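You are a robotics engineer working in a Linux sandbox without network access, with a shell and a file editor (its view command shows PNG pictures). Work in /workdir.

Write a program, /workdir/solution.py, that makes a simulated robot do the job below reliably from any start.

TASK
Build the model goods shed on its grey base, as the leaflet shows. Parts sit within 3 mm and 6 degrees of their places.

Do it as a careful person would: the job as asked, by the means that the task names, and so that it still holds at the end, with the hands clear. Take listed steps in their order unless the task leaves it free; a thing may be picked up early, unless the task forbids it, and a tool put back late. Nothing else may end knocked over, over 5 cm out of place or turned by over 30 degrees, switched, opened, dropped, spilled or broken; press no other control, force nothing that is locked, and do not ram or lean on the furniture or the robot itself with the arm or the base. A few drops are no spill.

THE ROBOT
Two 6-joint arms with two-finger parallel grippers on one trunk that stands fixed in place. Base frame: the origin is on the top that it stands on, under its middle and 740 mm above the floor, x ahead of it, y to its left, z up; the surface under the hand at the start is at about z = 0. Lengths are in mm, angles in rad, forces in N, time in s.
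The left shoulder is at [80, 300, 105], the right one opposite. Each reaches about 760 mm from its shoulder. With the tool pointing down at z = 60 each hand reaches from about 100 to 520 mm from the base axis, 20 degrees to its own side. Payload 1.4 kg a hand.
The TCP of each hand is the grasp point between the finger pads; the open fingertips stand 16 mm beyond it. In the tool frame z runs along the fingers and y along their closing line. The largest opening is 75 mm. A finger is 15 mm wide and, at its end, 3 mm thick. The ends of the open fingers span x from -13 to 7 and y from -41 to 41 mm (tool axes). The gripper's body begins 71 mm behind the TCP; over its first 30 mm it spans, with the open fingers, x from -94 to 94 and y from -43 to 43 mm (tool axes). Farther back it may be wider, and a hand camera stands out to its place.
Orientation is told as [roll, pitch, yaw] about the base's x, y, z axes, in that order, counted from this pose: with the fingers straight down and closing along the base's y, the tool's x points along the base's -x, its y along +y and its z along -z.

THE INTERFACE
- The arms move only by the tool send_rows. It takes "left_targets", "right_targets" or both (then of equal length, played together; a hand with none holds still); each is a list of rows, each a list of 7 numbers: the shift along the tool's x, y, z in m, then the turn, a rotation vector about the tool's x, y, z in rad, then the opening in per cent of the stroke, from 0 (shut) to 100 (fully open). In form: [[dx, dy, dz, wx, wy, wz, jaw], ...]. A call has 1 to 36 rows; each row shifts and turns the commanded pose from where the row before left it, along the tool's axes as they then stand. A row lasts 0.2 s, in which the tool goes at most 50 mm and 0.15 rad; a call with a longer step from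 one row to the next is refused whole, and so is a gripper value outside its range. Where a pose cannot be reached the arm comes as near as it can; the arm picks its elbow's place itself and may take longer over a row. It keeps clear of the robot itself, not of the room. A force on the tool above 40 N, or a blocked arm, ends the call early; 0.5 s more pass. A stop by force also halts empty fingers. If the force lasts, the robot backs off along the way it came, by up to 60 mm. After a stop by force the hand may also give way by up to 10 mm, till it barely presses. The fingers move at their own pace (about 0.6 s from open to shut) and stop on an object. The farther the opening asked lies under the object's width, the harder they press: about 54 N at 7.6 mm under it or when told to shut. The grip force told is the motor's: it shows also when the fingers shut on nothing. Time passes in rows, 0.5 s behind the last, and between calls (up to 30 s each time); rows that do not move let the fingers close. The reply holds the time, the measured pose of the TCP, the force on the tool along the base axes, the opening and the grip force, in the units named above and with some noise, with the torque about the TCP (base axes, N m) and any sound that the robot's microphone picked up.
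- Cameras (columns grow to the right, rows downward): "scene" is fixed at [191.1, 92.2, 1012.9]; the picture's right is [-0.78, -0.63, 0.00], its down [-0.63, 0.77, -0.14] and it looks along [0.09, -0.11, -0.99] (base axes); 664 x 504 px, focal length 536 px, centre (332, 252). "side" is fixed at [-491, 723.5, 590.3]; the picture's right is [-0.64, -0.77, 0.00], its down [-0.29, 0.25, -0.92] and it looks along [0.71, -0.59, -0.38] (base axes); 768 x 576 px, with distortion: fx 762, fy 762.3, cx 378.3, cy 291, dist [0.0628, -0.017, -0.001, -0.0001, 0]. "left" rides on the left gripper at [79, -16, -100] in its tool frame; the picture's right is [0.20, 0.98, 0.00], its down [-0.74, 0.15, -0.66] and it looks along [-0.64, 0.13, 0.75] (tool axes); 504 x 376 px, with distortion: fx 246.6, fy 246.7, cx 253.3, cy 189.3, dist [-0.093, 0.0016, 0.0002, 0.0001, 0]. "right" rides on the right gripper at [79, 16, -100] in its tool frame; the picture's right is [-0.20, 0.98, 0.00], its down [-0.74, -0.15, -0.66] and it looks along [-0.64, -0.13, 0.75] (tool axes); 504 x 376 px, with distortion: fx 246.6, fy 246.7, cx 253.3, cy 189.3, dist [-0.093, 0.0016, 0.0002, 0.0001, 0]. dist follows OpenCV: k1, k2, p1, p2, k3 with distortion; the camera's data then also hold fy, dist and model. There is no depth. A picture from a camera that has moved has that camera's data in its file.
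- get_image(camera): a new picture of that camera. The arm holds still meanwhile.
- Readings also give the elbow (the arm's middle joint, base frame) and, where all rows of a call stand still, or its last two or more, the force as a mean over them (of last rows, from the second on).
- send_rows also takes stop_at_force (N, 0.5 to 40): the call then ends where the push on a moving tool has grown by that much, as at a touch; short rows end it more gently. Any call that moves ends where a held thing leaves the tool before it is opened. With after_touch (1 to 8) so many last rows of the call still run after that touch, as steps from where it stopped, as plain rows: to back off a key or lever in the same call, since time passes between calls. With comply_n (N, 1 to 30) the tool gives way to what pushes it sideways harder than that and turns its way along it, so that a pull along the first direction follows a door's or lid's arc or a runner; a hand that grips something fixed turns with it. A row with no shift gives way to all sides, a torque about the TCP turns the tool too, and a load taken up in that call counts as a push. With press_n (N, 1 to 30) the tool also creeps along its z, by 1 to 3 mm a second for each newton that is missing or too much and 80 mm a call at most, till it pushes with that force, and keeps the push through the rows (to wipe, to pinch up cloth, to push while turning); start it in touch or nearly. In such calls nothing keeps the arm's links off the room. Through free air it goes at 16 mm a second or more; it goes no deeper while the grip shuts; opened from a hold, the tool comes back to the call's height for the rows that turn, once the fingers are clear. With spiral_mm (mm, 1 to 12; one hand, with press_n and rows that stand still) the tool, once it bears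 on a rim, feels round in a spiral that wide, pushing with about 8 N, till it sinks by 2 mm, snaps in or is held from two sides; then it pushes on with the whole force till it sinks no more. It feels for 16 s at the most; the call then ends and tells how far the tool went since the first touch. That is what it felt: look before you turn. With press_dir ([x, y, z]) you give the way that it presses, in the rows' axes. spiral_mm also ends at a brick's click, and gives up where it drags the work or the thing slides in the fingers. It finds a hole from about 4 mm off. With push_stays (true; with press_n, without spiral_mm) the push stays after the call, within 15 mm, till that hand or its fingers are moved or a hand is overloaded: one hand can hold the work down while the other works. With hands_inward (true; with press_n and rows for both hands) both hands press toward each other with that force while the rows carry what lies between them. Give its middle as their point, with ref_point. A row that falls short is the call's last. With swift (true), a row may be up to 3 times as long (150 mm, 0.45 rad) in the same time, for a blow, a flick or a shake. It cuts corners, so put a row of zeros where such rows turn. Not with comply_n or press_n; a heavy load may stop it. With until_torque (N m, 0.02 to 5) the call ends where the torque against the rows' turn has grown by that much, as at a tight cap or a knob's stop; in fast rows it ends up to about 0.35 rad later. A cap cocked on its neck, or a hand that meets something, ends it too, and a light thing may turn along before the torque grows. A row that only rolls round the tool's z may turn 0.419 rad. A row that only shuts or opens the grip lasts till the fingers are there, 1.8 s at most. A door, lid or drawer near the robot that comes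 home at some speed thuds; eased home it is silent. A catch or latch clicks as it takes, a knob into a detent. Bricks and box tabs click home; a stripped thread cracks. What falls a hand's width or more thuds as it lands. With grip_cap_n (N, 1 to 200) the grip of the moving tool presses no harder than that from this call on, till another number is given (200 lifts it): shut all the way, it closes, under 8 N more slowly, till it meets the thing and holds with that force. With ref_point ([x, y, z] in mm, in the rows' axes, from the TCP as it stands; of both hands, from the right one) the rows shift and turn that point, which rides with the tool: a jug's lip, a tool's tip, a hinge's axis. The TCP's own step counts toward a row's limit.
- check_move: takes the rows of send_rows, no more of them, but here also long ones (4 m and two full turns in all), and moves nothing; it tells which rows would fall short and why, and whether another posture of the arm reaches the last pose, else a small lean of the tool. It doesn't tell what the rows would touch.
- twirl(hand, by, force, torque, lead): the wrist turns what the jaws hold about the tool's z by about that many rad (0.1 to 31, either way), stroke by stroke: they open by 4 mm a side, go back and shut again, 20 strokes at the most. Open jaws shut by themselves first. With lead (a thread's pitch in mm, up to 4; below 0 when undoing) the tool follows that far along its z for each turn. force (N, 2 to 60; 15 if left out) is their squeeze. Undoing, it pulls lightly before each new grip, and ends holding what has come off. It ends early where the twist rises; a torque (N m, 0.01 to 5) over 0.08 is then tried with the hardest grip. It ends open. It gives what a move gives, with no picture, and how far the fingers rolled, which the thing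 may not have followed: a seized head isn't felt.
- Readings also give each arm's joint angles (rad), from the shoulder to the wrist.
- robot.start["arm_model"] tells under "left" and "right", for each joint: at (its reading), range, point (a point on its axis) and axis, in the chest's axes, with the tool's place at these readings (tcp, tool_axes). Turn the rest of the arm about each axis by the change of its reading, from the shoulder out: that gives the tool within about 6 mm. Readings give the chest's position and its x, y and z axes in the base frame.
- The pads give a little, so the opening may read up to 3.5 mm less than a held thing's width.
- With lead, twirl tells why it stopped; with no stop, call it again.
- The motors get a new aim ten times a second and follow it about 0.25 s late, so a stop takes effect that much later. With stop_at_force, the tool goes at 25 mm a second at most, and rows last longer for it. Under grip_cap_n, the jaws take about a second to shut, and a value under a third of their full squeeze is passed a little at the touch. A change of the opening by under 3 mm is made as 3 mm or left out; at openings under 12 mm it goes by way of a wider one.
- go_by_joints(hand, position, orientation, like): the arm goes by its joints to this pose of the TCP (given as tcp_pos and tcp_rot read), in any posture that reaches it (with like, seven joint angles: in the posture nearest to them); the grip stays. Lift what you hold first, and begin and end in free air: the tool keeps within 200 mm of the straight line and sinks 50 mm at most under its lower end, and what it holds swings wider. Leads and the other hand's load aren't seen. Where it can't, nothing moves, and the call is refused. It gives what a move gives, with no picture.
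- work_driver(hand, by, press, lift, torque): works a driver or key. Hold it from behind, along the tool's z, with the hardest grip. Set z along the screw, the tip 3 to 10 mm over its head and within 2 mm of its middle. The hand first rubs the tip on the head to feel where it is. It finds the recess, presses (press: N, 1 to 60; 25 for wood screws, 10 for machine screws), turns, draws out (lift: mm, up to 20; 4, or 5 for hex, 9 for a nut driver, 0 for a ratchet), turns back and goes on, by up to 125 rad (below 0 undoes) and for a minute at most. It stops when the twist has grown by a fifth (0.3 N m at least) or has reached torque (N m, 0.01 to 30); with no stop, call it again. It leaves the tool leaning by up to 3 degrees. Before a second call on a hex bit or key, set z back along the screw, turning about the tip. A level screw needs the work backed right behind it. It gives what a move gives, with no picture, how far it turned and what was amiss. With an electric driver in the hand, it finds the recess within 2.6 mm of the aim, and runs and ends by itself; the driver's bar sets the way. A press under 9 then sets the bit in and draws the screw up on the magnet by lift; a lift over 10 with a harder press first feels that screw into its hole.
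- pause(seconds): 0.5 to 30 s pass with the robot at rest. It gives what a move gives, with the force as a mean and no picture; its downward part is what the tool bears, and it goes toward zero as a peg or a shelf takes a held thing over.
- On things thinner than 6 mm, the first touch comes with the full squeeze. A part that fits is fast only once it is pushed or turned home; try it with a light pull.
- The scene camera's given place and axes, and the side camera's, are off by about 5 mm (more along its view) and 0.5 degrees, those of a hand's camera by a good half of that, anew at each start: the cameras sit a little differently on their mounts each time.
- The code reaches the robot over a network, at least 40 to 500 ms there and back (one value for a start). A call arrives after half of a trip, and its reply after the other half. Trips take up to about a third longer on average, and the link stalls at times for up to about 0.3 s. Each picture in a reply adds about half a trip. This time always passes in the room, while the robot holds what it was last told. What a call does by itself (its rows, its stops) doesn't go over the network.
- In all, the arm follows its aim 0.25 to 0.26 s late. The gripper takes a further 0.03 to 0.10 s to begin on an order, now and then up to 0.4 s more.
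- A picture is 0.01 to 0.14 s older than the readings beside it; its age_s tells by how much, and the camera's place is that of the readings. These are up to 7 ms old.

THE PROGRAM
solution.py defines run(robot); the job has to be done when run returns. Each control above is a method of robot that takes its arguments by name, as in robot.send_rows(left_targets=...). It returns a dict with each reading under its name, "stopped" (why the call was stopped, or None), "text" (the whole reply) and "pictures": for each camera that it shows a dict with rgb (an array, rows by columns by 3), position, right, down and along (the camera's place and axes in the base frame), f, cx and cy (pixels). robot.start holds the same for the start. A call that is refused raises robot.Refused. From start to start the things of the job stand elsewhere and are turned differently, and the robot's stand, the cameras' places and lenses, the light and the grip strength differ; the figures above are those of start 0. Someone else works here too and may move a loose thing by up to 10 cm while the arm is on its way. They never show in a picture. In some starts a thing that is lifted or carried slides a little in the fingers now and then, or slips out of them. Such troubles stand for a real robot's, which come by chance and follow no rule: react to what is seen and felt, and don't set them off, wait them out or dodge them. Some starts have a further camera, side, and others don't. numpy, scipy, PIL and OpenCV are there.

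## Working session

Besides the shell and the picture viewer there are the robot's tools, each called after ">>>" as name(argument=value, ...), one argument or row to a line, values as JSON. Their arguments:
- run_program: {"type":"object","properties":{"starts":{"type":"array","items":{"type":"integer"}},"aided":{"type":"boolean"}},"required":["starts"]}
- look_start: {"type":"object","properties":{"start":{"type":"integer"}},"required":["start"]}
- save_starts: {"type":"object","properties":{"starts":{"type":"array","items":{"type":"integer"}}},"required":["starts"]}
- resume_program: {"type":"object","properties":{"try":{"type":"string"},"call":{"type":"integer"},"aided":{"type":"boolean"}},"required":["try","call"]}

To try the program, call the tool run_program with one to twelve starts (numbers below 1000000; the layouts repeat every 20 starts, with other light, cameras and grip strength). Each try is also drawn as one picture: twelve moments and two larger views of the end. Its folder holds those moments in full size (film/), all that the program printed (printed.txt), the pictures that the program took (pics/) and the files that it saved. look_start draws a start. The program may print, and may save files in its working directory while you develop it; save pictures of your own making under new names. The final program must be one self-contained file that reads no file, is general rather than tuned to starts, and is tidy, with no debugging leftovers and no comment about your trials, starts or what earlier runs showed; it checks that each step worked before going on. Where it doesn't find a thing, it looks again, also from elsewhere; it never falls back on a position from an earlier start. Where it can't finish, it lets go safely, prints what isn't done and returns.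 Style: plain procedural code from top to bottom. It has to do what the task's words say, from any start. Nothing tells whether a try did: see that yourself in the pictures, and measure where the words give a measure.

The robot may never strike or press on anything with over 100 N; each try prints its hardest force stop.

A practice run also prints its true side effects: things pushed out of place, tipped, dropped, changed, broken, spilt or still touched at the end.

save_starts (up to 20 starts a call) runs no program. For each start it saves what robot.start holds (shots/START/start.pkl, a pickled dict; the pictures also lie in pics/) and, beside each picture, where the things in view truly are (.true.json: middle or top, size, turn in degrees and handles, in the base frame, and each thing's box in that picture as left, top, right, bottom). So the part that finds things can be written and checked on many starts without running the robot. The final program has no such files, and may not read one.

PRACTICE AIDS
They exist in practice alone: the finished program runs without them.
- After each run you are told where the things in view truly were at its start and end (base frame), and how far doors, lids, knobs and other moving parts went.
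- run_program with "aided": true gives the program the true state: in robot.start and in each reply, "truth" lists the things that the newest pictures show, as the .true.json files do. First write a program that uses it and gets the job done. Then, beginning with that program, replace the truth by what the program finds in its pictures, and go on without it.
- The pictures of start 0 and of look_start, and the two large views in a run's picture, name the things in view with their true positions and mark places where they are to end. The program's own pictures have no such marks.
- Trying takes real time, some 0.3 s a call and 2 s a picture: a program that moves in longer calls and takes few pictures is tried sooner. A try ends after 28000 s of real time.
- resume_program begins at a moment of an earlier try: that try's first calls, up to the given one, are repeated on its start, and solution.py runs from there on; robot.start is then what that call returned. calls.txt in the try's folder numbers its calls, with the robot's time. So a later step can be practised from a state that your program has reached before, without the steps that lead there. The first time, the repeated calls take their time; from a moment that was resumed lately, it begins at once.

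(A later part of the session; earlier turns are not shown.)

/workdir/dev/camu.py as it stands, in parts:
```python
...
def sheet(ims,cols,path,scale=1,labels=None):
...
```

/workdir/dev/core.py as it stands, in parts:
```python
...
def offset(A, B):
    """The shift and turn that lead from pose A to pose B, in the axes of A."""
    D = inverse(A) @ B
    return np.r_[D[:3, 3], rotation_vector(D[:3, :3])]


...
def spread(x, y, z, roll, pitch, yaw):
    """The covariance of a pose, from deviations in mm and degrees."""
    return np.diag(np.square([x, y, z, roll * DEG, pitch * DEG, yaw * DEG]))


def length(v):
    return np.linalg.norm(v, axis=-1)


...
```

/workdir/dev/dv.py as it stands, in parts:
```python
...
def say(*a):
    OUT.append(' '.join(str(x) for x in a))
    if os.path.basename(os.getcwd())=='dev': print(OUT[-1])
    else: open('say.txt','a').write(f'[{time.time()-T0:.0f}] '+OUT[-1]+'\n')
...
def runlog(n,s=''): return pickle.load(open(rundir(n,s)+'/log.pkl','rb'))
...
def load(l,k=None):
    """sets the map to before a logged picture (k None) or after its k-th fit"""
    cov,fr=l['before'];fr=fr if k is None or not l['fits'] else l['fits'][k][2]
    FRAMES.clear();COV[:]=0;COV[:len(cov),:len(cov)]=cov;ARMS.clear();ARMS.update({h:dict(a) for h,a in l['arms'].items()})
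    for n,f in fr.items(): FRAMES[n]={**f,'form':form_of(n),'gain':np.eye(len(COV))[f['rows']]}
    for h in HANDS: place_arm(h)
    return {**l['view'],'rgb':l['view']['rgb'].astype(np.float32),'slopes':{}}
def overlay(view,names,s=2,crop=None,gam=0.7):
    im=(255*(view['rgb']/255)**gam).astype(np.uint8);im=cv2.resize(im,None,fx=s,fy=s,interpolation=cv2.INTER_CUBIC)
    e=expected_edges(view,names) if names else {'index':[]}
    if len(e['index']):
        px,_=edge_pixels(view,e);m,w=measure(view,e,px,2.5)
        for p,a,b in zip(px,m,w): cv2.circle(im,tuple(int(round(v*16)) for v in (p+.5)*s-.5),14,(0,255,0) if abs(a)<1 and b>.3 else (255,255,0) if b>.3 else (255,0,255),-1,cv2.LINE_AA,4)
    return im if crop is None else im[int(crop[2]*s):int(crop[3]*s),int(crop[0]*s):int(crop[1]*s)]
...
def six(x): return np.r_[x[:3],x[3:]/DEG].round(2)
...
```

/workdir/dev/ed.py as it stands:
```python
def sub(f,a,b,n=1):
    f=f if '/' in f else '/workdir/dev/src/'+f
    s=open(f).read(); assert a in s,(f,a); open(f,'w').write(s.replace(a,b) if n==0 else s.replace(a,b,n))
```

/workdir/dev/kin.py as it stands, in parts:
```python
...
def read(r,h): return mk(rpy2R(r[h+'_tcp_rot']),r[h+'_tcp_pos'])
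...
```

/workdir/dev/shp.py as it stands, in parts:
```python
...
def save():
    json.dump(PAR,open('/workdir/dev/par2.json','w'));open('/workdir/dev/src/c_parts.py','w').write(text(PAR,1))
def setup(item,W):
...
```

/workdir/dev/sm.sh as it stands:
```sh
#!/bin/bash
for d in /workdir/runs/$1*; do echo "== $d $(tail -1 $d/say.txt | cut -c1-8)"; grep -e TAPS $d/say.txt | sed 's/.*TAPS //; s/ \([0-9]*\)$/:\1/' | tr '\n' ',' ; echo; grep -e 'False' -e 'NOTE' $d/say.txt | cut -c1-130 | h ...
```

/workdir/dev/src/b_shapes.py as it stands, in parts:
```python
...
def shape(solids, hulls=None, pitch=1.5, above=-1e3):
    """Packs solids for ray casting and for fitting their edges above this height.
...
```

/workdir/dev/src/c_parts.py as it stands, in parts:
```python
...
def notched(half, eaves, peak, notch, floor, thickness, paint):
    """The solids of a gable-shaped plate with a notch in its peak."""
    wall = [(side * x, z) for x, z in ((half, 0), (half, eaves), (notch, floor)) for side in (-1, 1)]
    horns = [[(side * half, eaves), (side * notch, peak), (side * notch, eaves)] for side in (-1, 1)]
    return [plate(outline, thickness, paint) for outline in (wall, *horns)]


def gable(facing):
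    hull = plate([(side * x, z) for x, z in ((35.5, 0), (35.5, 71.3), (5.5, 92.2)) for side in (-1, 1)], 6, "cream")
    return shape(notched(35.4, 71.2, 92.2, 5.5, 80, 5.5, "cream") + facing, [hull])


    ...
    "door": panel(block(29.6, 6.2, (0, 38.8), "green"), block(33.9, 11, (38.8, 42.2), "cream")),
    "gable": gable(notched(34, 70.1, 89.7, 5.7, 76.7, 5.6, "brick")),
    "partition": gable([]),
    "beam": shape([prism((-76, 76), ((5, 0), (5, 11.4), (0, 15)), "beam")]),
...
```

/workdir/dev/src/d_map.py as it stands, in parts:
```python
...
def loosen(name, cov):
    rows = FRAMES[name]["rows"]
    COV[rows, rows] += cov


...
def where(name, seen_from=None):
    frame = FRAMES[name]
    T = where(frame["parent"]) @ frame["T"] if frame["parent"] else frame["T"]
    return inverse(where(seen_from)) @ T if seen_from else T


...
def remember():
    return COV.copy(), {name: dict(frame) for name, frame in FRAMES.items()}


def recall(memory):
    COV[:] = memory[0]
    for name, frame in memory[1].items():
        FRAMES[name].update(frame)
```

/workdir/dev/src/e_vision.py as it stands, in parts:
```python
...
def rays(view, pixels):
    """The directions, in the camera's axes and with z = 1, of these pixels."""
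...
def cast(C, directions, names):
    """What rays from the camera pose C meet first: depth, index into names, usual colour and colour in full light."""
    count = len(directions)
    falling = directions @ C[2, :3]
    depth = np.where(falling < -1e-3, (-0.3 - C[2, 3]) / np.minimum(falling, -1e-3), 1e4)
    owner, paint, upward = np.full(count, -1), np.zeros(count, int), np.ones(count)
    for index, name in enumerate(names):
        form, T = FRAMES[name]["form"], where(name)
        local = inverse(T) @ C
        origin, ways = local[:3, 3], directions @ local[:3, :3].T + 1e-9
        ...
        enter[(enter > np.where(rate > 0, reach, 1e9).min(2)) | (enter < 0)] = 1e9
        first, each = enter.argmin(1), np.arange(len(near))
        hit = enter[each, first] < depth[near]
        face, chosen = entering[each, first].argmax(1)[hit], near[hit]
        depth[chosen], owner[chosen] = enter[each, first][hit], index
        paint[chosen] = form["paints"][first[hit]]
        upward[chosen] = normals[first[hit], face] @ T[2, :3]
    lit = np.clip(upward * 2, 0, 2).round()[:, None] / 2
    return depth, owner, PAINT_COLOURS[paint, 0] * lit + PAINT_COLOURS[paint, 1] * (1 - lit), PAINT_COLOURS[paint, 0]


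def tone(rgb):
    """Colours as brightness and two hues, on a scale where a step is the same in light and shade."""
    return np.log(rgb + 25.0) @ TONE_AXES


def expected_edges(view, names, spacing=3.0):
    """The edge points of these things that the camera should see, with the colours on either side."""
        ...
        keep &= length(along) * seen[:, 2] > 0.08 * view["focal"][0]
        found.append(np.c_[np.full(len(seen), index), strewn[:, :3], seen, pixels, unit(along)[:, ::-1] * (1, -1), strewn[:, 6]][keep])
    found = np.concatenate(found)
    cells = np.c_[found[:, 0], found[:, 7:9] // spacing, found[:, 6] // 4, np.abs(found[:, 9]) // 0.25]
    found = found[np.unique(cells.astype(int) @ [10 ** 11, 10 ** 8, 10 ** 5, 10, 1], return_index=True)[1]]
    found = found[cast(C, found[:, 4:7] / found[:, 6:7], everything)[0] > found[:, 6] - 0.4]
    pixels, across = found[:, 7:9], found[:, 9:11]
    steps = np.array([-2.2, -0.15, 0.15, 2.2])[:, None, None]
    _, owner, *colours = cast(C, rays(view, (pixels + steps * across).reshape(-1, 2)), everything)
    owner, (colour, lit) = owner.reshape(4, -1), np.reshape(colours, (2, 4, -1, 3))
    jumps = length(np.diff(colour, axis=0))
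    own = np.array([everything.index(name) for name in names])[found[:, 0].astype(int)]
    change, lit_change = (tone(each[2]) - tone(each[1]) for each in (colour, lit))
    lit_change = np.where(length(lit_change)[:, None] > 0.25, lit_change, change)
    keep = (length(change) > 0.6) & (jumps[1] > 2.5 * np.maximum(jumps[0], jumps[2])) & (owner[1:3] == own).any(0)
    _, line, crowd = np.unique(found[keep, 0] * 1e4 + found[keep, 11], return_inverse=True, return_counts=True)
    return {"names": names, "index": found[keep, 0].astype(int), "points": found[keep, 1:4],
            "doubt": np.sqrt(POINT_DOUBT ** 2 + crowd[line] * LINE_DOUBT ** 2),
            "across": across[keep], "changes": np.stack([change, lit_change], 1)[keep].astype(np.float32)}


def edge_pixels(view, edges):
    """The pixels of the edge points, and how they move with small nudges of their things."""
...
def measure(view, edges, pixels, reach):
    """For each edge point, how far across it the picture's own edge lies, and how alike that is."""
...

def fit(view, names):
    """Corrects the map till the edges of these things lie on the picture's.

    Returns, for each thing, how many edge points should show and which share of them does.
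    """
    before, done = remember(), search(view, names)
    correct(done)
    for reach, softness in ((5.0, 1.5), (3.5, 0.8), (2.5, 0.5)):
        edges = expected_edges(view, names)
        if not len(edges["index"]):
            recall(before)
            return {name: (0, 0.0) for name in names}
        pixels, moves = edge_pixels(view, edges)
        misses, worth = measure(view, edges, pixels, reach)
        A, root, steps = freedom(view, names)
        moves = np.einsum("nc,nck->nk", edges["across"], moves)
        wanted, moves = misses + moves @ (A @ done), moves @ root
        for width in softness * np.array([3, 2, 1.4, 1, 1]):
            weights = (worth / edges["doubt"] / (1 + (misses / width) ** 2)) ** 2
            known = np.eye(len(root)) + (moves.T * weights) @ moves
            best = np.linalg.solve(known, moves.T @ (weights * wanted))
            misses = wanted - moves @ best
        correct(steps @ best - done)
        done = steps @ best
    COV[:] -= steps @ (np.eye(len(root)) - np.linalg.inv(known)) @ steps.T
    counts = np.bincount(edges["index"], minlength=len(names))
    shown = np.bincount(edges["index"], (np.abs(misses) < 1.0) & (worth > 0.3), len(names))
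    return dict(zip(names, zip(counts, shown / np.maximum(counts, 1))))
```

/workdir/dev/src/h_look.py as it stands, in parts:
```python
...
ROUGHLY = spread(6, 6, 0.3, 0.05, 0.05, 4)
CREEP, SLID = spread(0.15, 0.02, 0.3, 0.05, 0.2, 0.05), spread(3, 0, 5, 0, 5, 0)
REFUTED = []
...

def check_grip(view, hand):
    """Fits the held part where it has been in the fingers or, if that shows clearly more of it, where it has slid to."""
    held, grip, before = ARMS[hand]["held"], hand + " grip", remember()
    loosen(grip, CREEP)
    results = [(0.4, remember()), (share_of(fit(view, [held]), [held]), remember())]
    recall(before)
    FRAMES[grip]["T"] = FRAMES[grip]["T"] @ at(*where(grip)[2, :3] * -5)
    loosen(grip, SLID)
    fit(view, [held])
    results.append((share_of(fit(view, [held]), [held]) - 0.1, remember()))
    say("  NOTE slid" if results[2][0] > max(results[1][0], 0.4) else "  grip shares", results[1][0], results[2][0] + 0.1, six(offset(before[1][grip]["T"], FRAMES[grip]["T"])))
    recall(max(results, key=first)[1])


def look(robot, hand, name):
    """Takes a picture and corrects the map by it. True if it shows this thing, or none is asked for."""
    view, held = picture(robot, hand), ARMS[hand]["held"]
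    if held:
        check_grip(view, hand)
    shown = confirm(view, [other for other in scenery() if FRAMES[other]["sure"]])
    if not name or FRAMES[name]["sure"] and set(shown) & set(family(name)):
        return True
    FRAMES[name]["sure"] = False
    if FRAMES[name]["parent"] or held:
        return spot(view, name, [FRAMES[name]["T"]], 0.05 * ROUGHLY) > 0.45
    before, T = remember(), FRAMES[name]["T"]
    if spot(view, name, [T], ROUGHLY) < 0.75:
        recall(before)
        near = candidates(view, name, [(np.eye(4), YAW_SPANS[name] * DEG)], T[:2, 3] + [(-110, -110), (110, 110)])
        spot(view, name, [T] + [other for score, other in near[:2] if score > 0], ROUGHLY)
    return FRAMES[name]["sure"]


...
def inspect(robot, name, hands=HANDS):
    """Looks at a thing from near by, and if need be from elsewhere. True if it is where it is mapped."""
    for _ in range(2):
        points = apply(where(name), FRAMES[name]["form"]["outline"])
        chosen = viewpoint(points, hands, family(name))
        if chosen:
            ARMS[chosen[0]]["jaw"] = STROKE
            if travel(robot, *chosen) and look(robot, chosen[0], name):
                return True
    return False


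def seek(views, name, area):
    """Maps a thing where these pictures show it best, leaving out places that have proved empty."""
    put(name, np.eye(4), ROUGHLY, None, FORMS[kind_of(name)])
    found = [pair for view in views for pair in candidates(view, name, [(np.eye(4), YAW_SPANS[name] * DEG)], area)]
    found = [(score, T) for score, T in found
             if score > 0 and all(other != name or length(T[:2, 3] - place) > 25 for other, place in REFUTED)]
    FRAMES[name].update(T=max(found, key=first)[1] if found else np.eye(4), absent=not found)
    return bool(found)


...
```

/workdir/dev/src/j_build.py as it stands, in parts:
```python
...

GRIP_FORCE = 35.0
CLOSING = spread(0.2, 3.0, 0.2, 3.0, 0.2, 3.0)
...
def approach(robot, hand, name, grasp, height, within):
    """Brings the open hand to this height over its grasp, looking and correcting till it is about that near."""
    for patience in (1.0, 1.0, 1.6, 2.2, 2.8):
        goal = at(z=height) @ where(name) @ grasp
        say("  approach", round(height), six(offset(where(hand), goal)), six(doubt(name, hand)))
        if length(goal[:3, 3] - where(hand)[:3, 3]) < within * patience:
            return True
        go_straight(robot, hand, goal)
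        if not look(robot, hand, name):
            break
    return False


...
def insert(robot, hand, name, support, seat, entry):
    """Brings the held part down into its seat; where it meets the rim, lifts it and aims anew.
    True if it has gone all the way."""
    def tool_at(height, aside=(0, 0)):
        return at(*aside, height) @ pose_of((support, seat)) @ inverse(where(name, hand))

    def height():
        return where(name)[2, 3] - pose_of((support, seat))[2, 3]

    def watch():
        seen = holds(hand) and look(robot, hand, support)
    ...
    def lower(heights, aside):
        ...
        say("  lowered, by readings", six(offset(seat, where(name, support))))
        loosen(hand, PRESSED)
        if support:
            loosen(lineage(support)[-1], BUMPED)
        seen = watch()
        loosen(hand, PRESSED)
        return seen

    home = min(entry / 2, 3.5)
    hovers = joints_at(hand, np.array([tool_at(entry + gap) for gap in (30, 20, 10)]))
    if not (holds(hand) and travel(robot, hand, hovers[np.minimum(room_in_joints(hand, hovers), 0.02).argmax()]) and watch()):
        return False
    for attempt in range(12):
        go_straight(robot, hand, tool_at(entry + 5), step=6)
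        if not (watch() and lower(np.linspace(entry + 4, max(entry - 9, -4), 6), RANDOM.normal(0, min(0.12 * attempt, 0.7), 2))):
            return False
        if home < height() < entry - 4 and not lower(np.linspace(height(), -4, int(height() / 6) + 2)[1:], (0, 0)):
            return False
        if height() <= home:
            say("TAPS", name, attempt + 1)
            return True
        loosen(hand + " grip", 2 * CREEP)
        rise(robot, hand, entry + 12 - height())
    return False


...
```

```bash
cd /workdir/dev; python - <<'EOF'
from ed import sub
sub('c_parts.py','''def gable(facing):''','''def gable(thickness, *facing):''')
sub('c_parts.py','''    return shape(notched(35.4, 71.2, 92.2, 5.5, 80, 5.5, "cream") + facing, [hull])''','''    return shape([*notched(35.4, 71.2, 92.2, 5.5, 80, thickness, "cream"), *facing], [hull])''')
sub('c_parts.py','''gable(notched(34, 70.1, 89.7, 5.7, 76.7, 5.6, "brick"))''','''gable(5.5, *notched(34, 70.1, 89.7, 5.7, 76.7, 5.6, "brick"))''')
sub('c_parts.py','gable([])','gable(5.85)')
sub('e_vision.py','''    """What rays from the camera pose C meet first: depth, index into names, usual colour and colour in full light."""''',
'''    """What rays from the camera pose C meet first: depth, index into names, usual colour, and colours in light and in shade."""''')
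sub('e_vision.py','''PAINT_COLOURS[paint, 1] * (1 - lit), PAINT_COLOURS[paint, 0]''','''PAINT_COLOURS[paint, 1] * (1 - lit), PAINT_COLOURS[paint]''')
sub('e_vision.py','''    _, owner, *colours = cast(C, rays(view, (pixels + steps * across).reshape(-1, 2)), everything)
    owner, (colour, lit) = owner.reshape(4, -1), np.reshape(colours, (2, 4, -1, 3))
''','''    _, owner, colour, extremes = cast(C, rays(view, (pixels + steps * across).reshape(-1, 2)), everything)
    owner, colour, extremes = owner.reshape(4, -1), colour.reshape(4, -1, 3), extremes.reshape(4, -1, 2, 3)
''')
sub('e_vision.py','''    change, lit_change = (tone(each[2]) - tone(each[1]) for each in (colour, lit))
    lit_change = np.where(length(lit_change)[:, None] > 0.25, lit_change, change)
    keep = (length(change) > 0.6) &''','''    shaded = np.where((owner == own)[..., None], extremes[:, :, 1], colour)
    changes = np.stack([tone(each[2]) - tone(each[1]) for each in (colour, extremes[:, :, 0], shaded)], 1)
    changes = np.where(length(changes)[..., None] > 0.25, changes, changes[:, :1])
    keep = (length(changes[:, 0]) > 0.6) &''')
sub('e_vision.py','''np.stack([change, lit_change], 1)[keep]''','''changes[keep]''')
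sub('e_vision.py','''def fit(view, names):''','''def agreement(view, name):
    """From 0 to 1: how closely the edges of a thing lie on the picture's, with short edges weighing as much as long ones."""
    edges = expected_edges(view, [name])
    if len(edges["index"]) < 12:
        return 0.0
    misses, worth = measure(view, edges, edge_pixels(view, edges)[0], 2.5)
    return np.average(np.minimum(2 * worth, 1) * np.exp(-0.5 * (misses / 0.8) ** 2), weights=edges["doubt"] ** -2)


def fit(view, names):''')
s=open('src/h_look.py').read();a=s.index('def check_grip');b=s.index('def look(')
s=s[:a]+'''def check_grip(view, hand):
    """Fits the held part where it has been in the fingers or, if that is clearly better, where it may have slid to."""
    held, grip, before = ARMS[hand]["held"], hand + " grip", remember()
    results = [(0.3, before)]
    for slid in (0, 3, 7, 11, 15):
        FRAMES[grip]["T"] = FRAMES[grip]["T"] @ at(*where(grip)[2, :3] * -slid)
        loosen(grip, SLID if slid else CREEP)
        fit(view, [held])
        results.append((agreement(view, held) - 0.05 * (slid > 0), remember()))
        recall(before)
    recall(max(results, key=first)[1])
    say("  NOTE slid" if max(results, key=first)[0] > max(results[1][0], 0.3) else "  grip shares", np.array([r[0] for r in results[1:]]), six(offset(before[1][grip]["T"], FRAMES[grip]["T"])))


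'''+s[b:]
open('src/h_look.py','w').write(s)
sub('h_look.py','spread(3, 0, 5, 0, 5, 0)','spread(1.5, 0, 2.5, 0, 5, 0)')
EOF
cat > t10.py <<'EOF'
from dv import *
import dv
dv.fit=dv._fit
L=runlog(22,'141')
for i in (57,58,59,63):
    v=load(L[i]);FRAMES['left grip']['T']=L[57]['before'][1]['left grip']['T'];check_grip(v,'left')
EOF
OMP_NUM_THREADS=1 python t10.py;OMP_NUM_THREADS=1 python slide.py 22:152 22:141 15:107
```

```text
  NOTE slid [0.52 0.73 0.75 0.75 0.73] [ 1.39  0.01  7.32  0.1  -4.55  0.16]
  NOTE slid [0.44 0.65 0.66 0.61 0.58] [ 2.57  0.07  4.8   0.03 -4.85  0.02]
  NOTE slid [0.51 0.62 0.59 0.56 0.48] [ 3.05 -0.04  3.25  0.   -5.28  0.02]
  NOTE slid [0.46 0.63 0.61 0.57 0.46] [ 3.1   0.03  3.32  0.01 -5.27  0.03]
post       35 bad>2: 0 median [0.92 0.7  1.14 0.42] by slide [0, 0, 0, 0, 0, 0, 0] worst 1.9
partition  14 bad>2: 0 median [0.38 0.45 0.91 0.48] by slide [0, 0, 0, 0, 0, 0, 0] worst 2.0
gable      21 bad>2: 7 median [0.75 0.4  0.8  0.45] by slide [1, 1, 1, 1, 1, 1, 1] worst 11.9
plain      7 bad>2: 0 median [1.58 1.11 1.21 0.29] by slide [0, 0, 0, 0, 0, 0, 0] worst 1.9
window     7 bad>2: 0 median [1.37 0.74 1.26 0.34] by slide [0, 0, 0, 0, 0, 0, 0] worst 1.7
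```

```bash
cd /workdir/dev; cat > t10.py <<'EOF'
from dv import *
import dv
dv.fit=dv._fit
L=runlog(22,'141');ims=[]
v=load(L[57]);check_grip(v,'left');G=FRAMES['left grip']['T'].copy();ims.append(overlay(v,['partition'],3,(215,315,50,260)))
v=load(L[63]);FRAMES['left grip']['T']=G;ims.append(overlay(v,['partition'],3,(215,315,50,260)));print(agreement(v,'partition'))
for n,s in ((22,'152'),(15,'107')):
    L=runlog(n,s);seen=set()
    for i,l in enumerate(L):
        h=l['hand'];held=l['arms'][h]['held'] if h in HANDS else None
        if held and 'gable' in held and held not in seen:
            seen.add(held);v=load(l);print(n,i,held);check_grip(v,h);ims.append(overlay(v,[held],3,(215,315,50,260) if h=='left' else (190,290,50,260)))
sheet(ims,5,'/workdir/v/a.png',1,list(range(len(ims))))
EOF
OMP_NUM_THREADS=1 python t10.py
```

```text
  NOTE slid [0.52 0.73 0.75 0.75 0.73] [ 1.39  0.01  7.32  0.1  -4.55  0.16]
0.34741441250224775
22 78 gable 1
  grip shares [0.84 0.8  0.81 0.75 0.4 ] [-0.53  0.    0.02 -0.07 -0.17  0.13]
22 88 gable 2
  grip shares [0.77 0.76 0.75 0.71 0.43] [-0.17  0.03  0.24 -0.09 -0.12  0.2 ]
15 48 gable 1
  NOTE slid [0.34 0.5  0.6  0.62 0.64] [ 2.68  0.01 11.65 -0.04 -0.22  0.19]
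```

View /workdir/v/a.png

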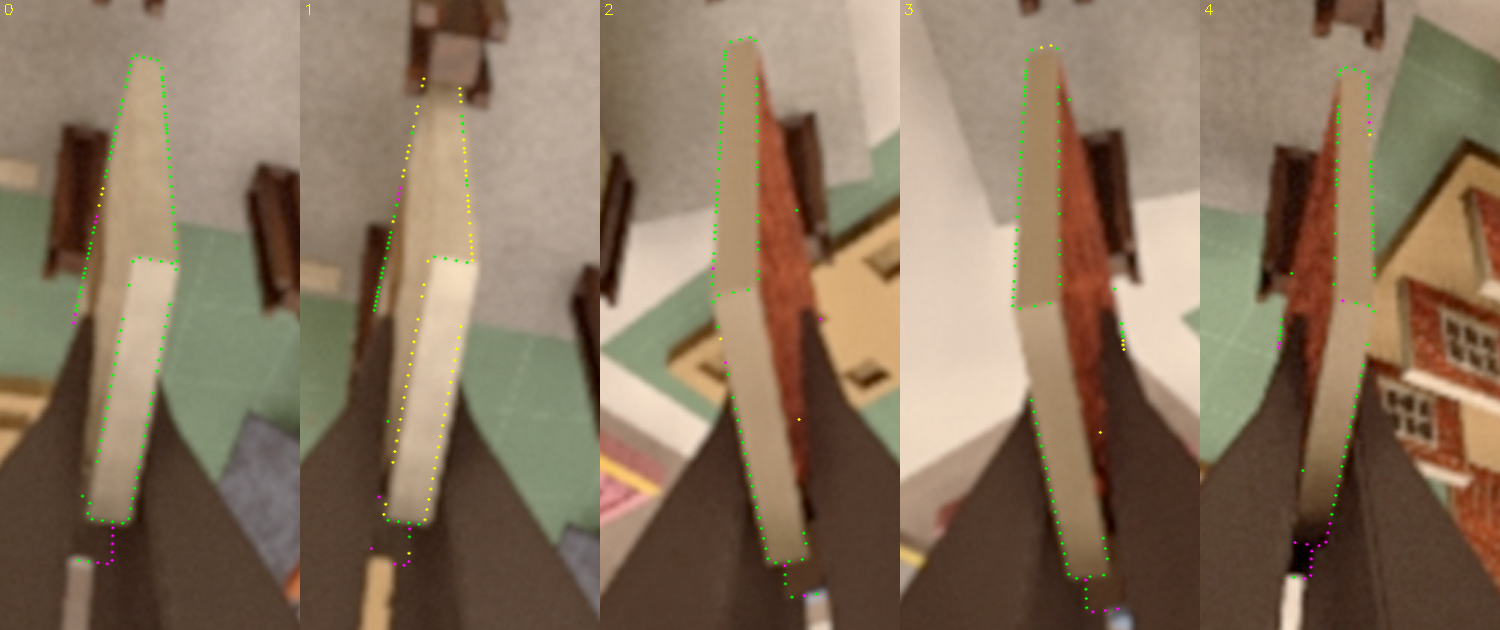

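```bash
cd /workdir/dev; python - <<'EOF'
from ed import sub
sub('j_build.py','GRIP_FORCE = 35.0','GRIP_FORCE = 50.0')
sub('j_build.py','''        if not look(robot, hand, name):
            break
    return False''','''        if not look(robot, hand, name if height else None):
            break
    return False''')
sub('j_build.py','''        if home < height() < entry - 4 and not lower(np.linspace(height(), -4, int(height() / 6) + 2)[1:], (0, 0)):
            return False
        if height() <= home:
            say("TAPS", name, attempt + 1)
            return True
''','''        for _ in range(2):
            if home < height() < entered and not lower(np.linspace(height(), -4, int(height() / 6) + 2)[1:], (0, 0)):
                return False
        if height() < entered:
            say("TAPS", name, attempt + 1)
            return True
''')
sub('j_build.py','''    home = min(entry / 2, 3.5)
''','''    home, entered = 3.0, max(entry / 2, entry - 4.5)
''')
sub('j_build.py','''    True if it has gone all the way."""''','''    True if it has gone in."""''')
sub('h_look.py','YAW_SPANS[name] * DEG)], area)','YAW_SPANS.get(name, 180) * DEG)], area)')
sub('h_look.py','YAW_SPANS[name] * DEG)], T[:2, 3]','YAW_SPANS.get(name, 180) * DEG)], T[:2, 3]')
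EOF
grep -n "cast(" src/*.py | cut -c1-140
```

```text
src/e_vision.py:47:def cast(C, directions, names):
src/e_vision.py:98:    found = found[cast(C, found[:, 4:7] / found[:, 6:7], everything)[0] > found[:, 6] - 0.4]
src/e_vision.py:101:    _, owner, colour, extremes = cast(C, rays(view, (pixels + steps * across).reshape(-1, 2)), everything)
src/h_find.py:39:    depth, _, colours, _ = cast(C, directions, names)
src/h_find.py:60:    _, owner, colour, _ = cast(C, rays(view, grid.reshape(-1, 2)), names)
src/h_look.py:112:            depth = cast(C, seen / seen[:, 2:], [name for name in scenery() if name not in skip])[0]
```

>>> run_program(
  starts=[141,163],
)

```text
start 141: the program ran to its end; ended at 820 s after 401 calls; force stops 0; side effects: none; picture: runs/023_start141/film.png
truly, at the start (base frame, mm): goods shed base middle [290.0, -27.0, 10.0], turned -3.0 degrees; grooved timber post middle [260.0, -227.0, 41.0], turned -90.0 degrees; grooved timber post middle [260.0, -275.0, 41.0], turned -90.0 degrees; grooved timber post middle [260.0, -323.0, 41.0], turned -90.0 degrees; grooved timber post middle [310.0, -227.0, 41.0], turned -90.0 degrees; grooved timber post middle [310.0, -275.0, 41.0], turned -90.0 degrees; grooved timber post middle [310.0, -323.0, 41.0], turned -90.0 degrees; door panel middle [261.0, 127.0, 35.0], turned -90.0 degrees; window panel middle [307.0, 127.0, 35.0], turned -90.0 degrees; window panel middle [353.0, 127.0, 35.0], turned -90.0 degrees; plain brick panel middle [399.0, 127.0, 35.0], turned -90.0 degrees; plastered partition middle [261.0, 217.0, 50.0], turned -90.0 degrees; brick gable middle [330.0, 217.0, 50.0], turned -90.0 degrees; brick gable middle [400.0, 217.0, 50.0], turned -90.0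 degrees; ridge beam middle [523.0, 240.0, 8.0], turned 131.0 degrees; slate roof middle [439.0, -291.0, 26.0], turned 92.0 degrees
truly, at the end (base frame, mm): goods shed base middle [290.0, -28.0, 10.0], turned -3.0 degrees; grooved timber post middle [278.0, -67.0, 42.0], turned -3.0 degrees; grooved timber post middle [214.0, 16.0, 42.0], turned 177.0 degrees; grooved timber post middle [210.0, -64.0, 42.0], turned -3.0 degrees; grooved timber post middle [350.0, 10.0, 42.0], turned 176.0 degrees; grooved timber post middle [346.0, -70.0, 42.0], turned -91.0 degrees; grooved timber post middle [282.0, 13.0, 42.0], turned -93.0 degrees; door panel middle [261.0, 127.0, 35.0], turned -90.0 degrees; window panel middle [315.0, 11.0, 49.0], turned -2.0 degrees; window panel middle [353.0, 127.0, 35.0], turned -90.0 degrees; plain brick panel middle [247.0, 15.0, 49.0], turned -3.0 degrees; plastered partition middle [280.0, -28.0, 64.0], turned -93.0 degrees; brick gable middle [212.0, -24.0, 64.0], turned 88.0 degrees; brick gable middle [348.0, -30.0, 64.0], turned -93.0 degrees; ridge beam middle [523.0, 240.0, 8.0], turned 131.0 degrees; slate roof middle [439.0, -291.0, 26.0], turned 92.0 degrees

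start 163: the program ran to its end; ended at 1640 s after 401 calls; force stops 0; side effects: none; picture: runs/023_start163/film.png
truly, at the start (base frame, mm): goods shed base middle [248.0, -43.0, 10.0], turned -112.0 degrees; grooved timber post middle [260.0, -227.0, 41.0], turned -90.0 degrees; grooved timber post middle [260.0, -275.0, 41.0], turned -90.0 degrees; grooved timber post middle [260.0, -323.0, 41.0], turned -90.0 degrees; grooved timber post middle [310.0, -227.0, 41.0], turned -90.0 degrees; grooved timber post middle [310.0, -275.0, 41.0], turned -90.0 degrees; grooved timber post middle [310.0, -323.0, 41.0], turned -90.0 degrees; door panel middle [261.0, 127.0, 35.0], turned -90.0 degrees; window panel middle [307.0, 127.0, 35.0], turned -90.0 degrees; window panel middle [353.0, 127.0, 35.0], turned -90.0 degrees; plain brick panel middle [399.0, 127.0, 35.0], turned -90.0 degrees; plastered partition middle [261.0, 217.0, 50.0], turned -90.0 degrees; brick gable middle [330.0, 217.0, 50.0], turned -90.0 degrees; brick gable middle [400.0, 217.0, 50.0], turned -90.0 degrees; ridge beam middle [566.0, 231.0, 8.0], turned -169.0 degrees; slate roof middle [411.0, -306.0, 26.0], turned -104.0 degrees
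truly, at the end (base frame, mm): goods shed base middle [263.0, -35.0, 10.0], turned -113.0 degrees; grooved timber post middle [230.0, -11.0, 42.0], turned -113.0 degrees; grooved timber post middle [330.0, 21.0, 42.0], turned -112.0 degrees; grooved timber post middle [256.0, 52.0, 42.0], turned -23.0 degrees; grooved timber post middle [278.0, -104.0, 42.0], turned 67.0 degrees; grooved timber post middle [204.0, -73.0, 42.0], turned 67.0 degrees; grooved timber post middle [304.0, -42.0, 42.0], turned 68.0 degrees; door panel middle [261.0, 127.0, 35.0], turned -90.0 degrees; window panel middle [307.0, 127.0, 35.0], turned -90.0 degrees; window panel middle [353.0, 127.0, 35.0], turned -90.0 degrees; plain brick panel middle [318.0, -10.0, 49.0], turned -113.0 degrees; plastered partition middle [267.0, -27.0, 64.0], turned 157.0 degrees; brick gable middle [293.0, 37.0, 64.0], turned 158.0 degrees; brick gable middle [241.0, -89.0, 64.0], turned 157.0 degrees; ridge beam middle [566.0, 231.0, 8.0], turned -169.0 degrees; slate roof middle [411.0, -306.0, 26.0], turned -104.0 degrees
```

```bash
cd /workdir/dev; ./sm.sh 023
```

```text
== /workdir/runs/023_start141 [797] pa
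post 1:1,post 2:1,post 3:2,post 4:1,post 5:1,post 6:1,partition:1,gable 1:1,gable 2:2,plain:2,window 1:9,
[176]   NOTE slid [0.85 0.87 0.85 0.52 0.46] [-0.42 -0.02 -0.49  0.11 -0.7  -0.1 ]
[552]   NOTE slid [0.79 0.79 0.8  0.49 0.49] [-0.63  0.09  0.63  0.05 -0.89  0.28]
[604]   NOTE slid [0.49 0.58 0.58 0.57 0.53] [ 0.67  0.06  3.79 -0.03 -2.54  0.17]
[725] take left door -> False 9.8s
[725]   seated? door False [  -8.52 -193.11  -13.77    0.07   -0.02  -87.55] [0.16 0.21 0.13 0.09 0.08 0.09]
[738] take left door -> False 10.0s
[738]   seated? door False [  -8.29 -193.21  -13.76    0.07   -0.04  -87.42] [0.21 0.19 0.14 0.08 0.08 0.17]
[752] take left door -> False 10.7s
[752]   seated? door False [  -8.61 -193.27  -13.76    0.07   -0.05  -87.38] [0.24 0.18 0.15 0.08 0.08 0.17]
[765] take left door -> False 10.6s
[765]   seated? door False [  -8.7  -193.07  -13.74    0.06   -0.05  -87.23] [0.22 0.17 0.16 0.08 0.08 0.16]
[780] take left door -> False 11.7s
[780]   seated? door False [  -8.61 -192.94  -13.76    0.06   -0.06  -87.42] [0.22 0.16 0.16 0.08 0.08 0.15]
[793] take left door -> False 10.0s
== /workdir/runs/023_start163 [2750] p
post 1:5,post 2:2,post 3:1,post 4:1,post 5:1,post 6:1,partition:1,gable 1:1,gable 2:1,gable 2:2,plain:1,
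[432]   NOTE slid [0.78 0.67 0.78 0.49 0.42] [-1.31  0.02  2.07 -0.01  2.87 -0.04]
[658]   NOTE slid [0.75 0.76 0.72 0.52 0.54] [ 0.5  -0.    0.13 -0.   -0.08  0.01]
[725]   seated? plain False [-0.02 -0.47 -0.35  0.22  0.3   0.4 ] [1.12 1.04 1.32 1.23 1.27 1.24]
[738] inspect plain -> False 12.6s
[752] seek plain -> False 9.6s
[762] seek plain -> False 9.4s
[1318] take right plain -> False 71.8s
[1318]   seated? plain False [  3.53   8.2  -17.6    0.01  -0.02   0.44] [1.29 0.28 0.46 0.09 0.08 0.55]
[1464] inspect plain -> False 146.3s
[1490] seek plain -> False 10.3s
[1500] seek plain -> False 9.9s
[2178] take right plain -> False 152.1s
[2178]   seated? plain False [ 54.88  -0.59 -17.6   -0.02   0.02  -1.18] [3.08 1.44 0.55 0.1  0.1  2.88]
[2398] take right plain -> False 140.9s
```

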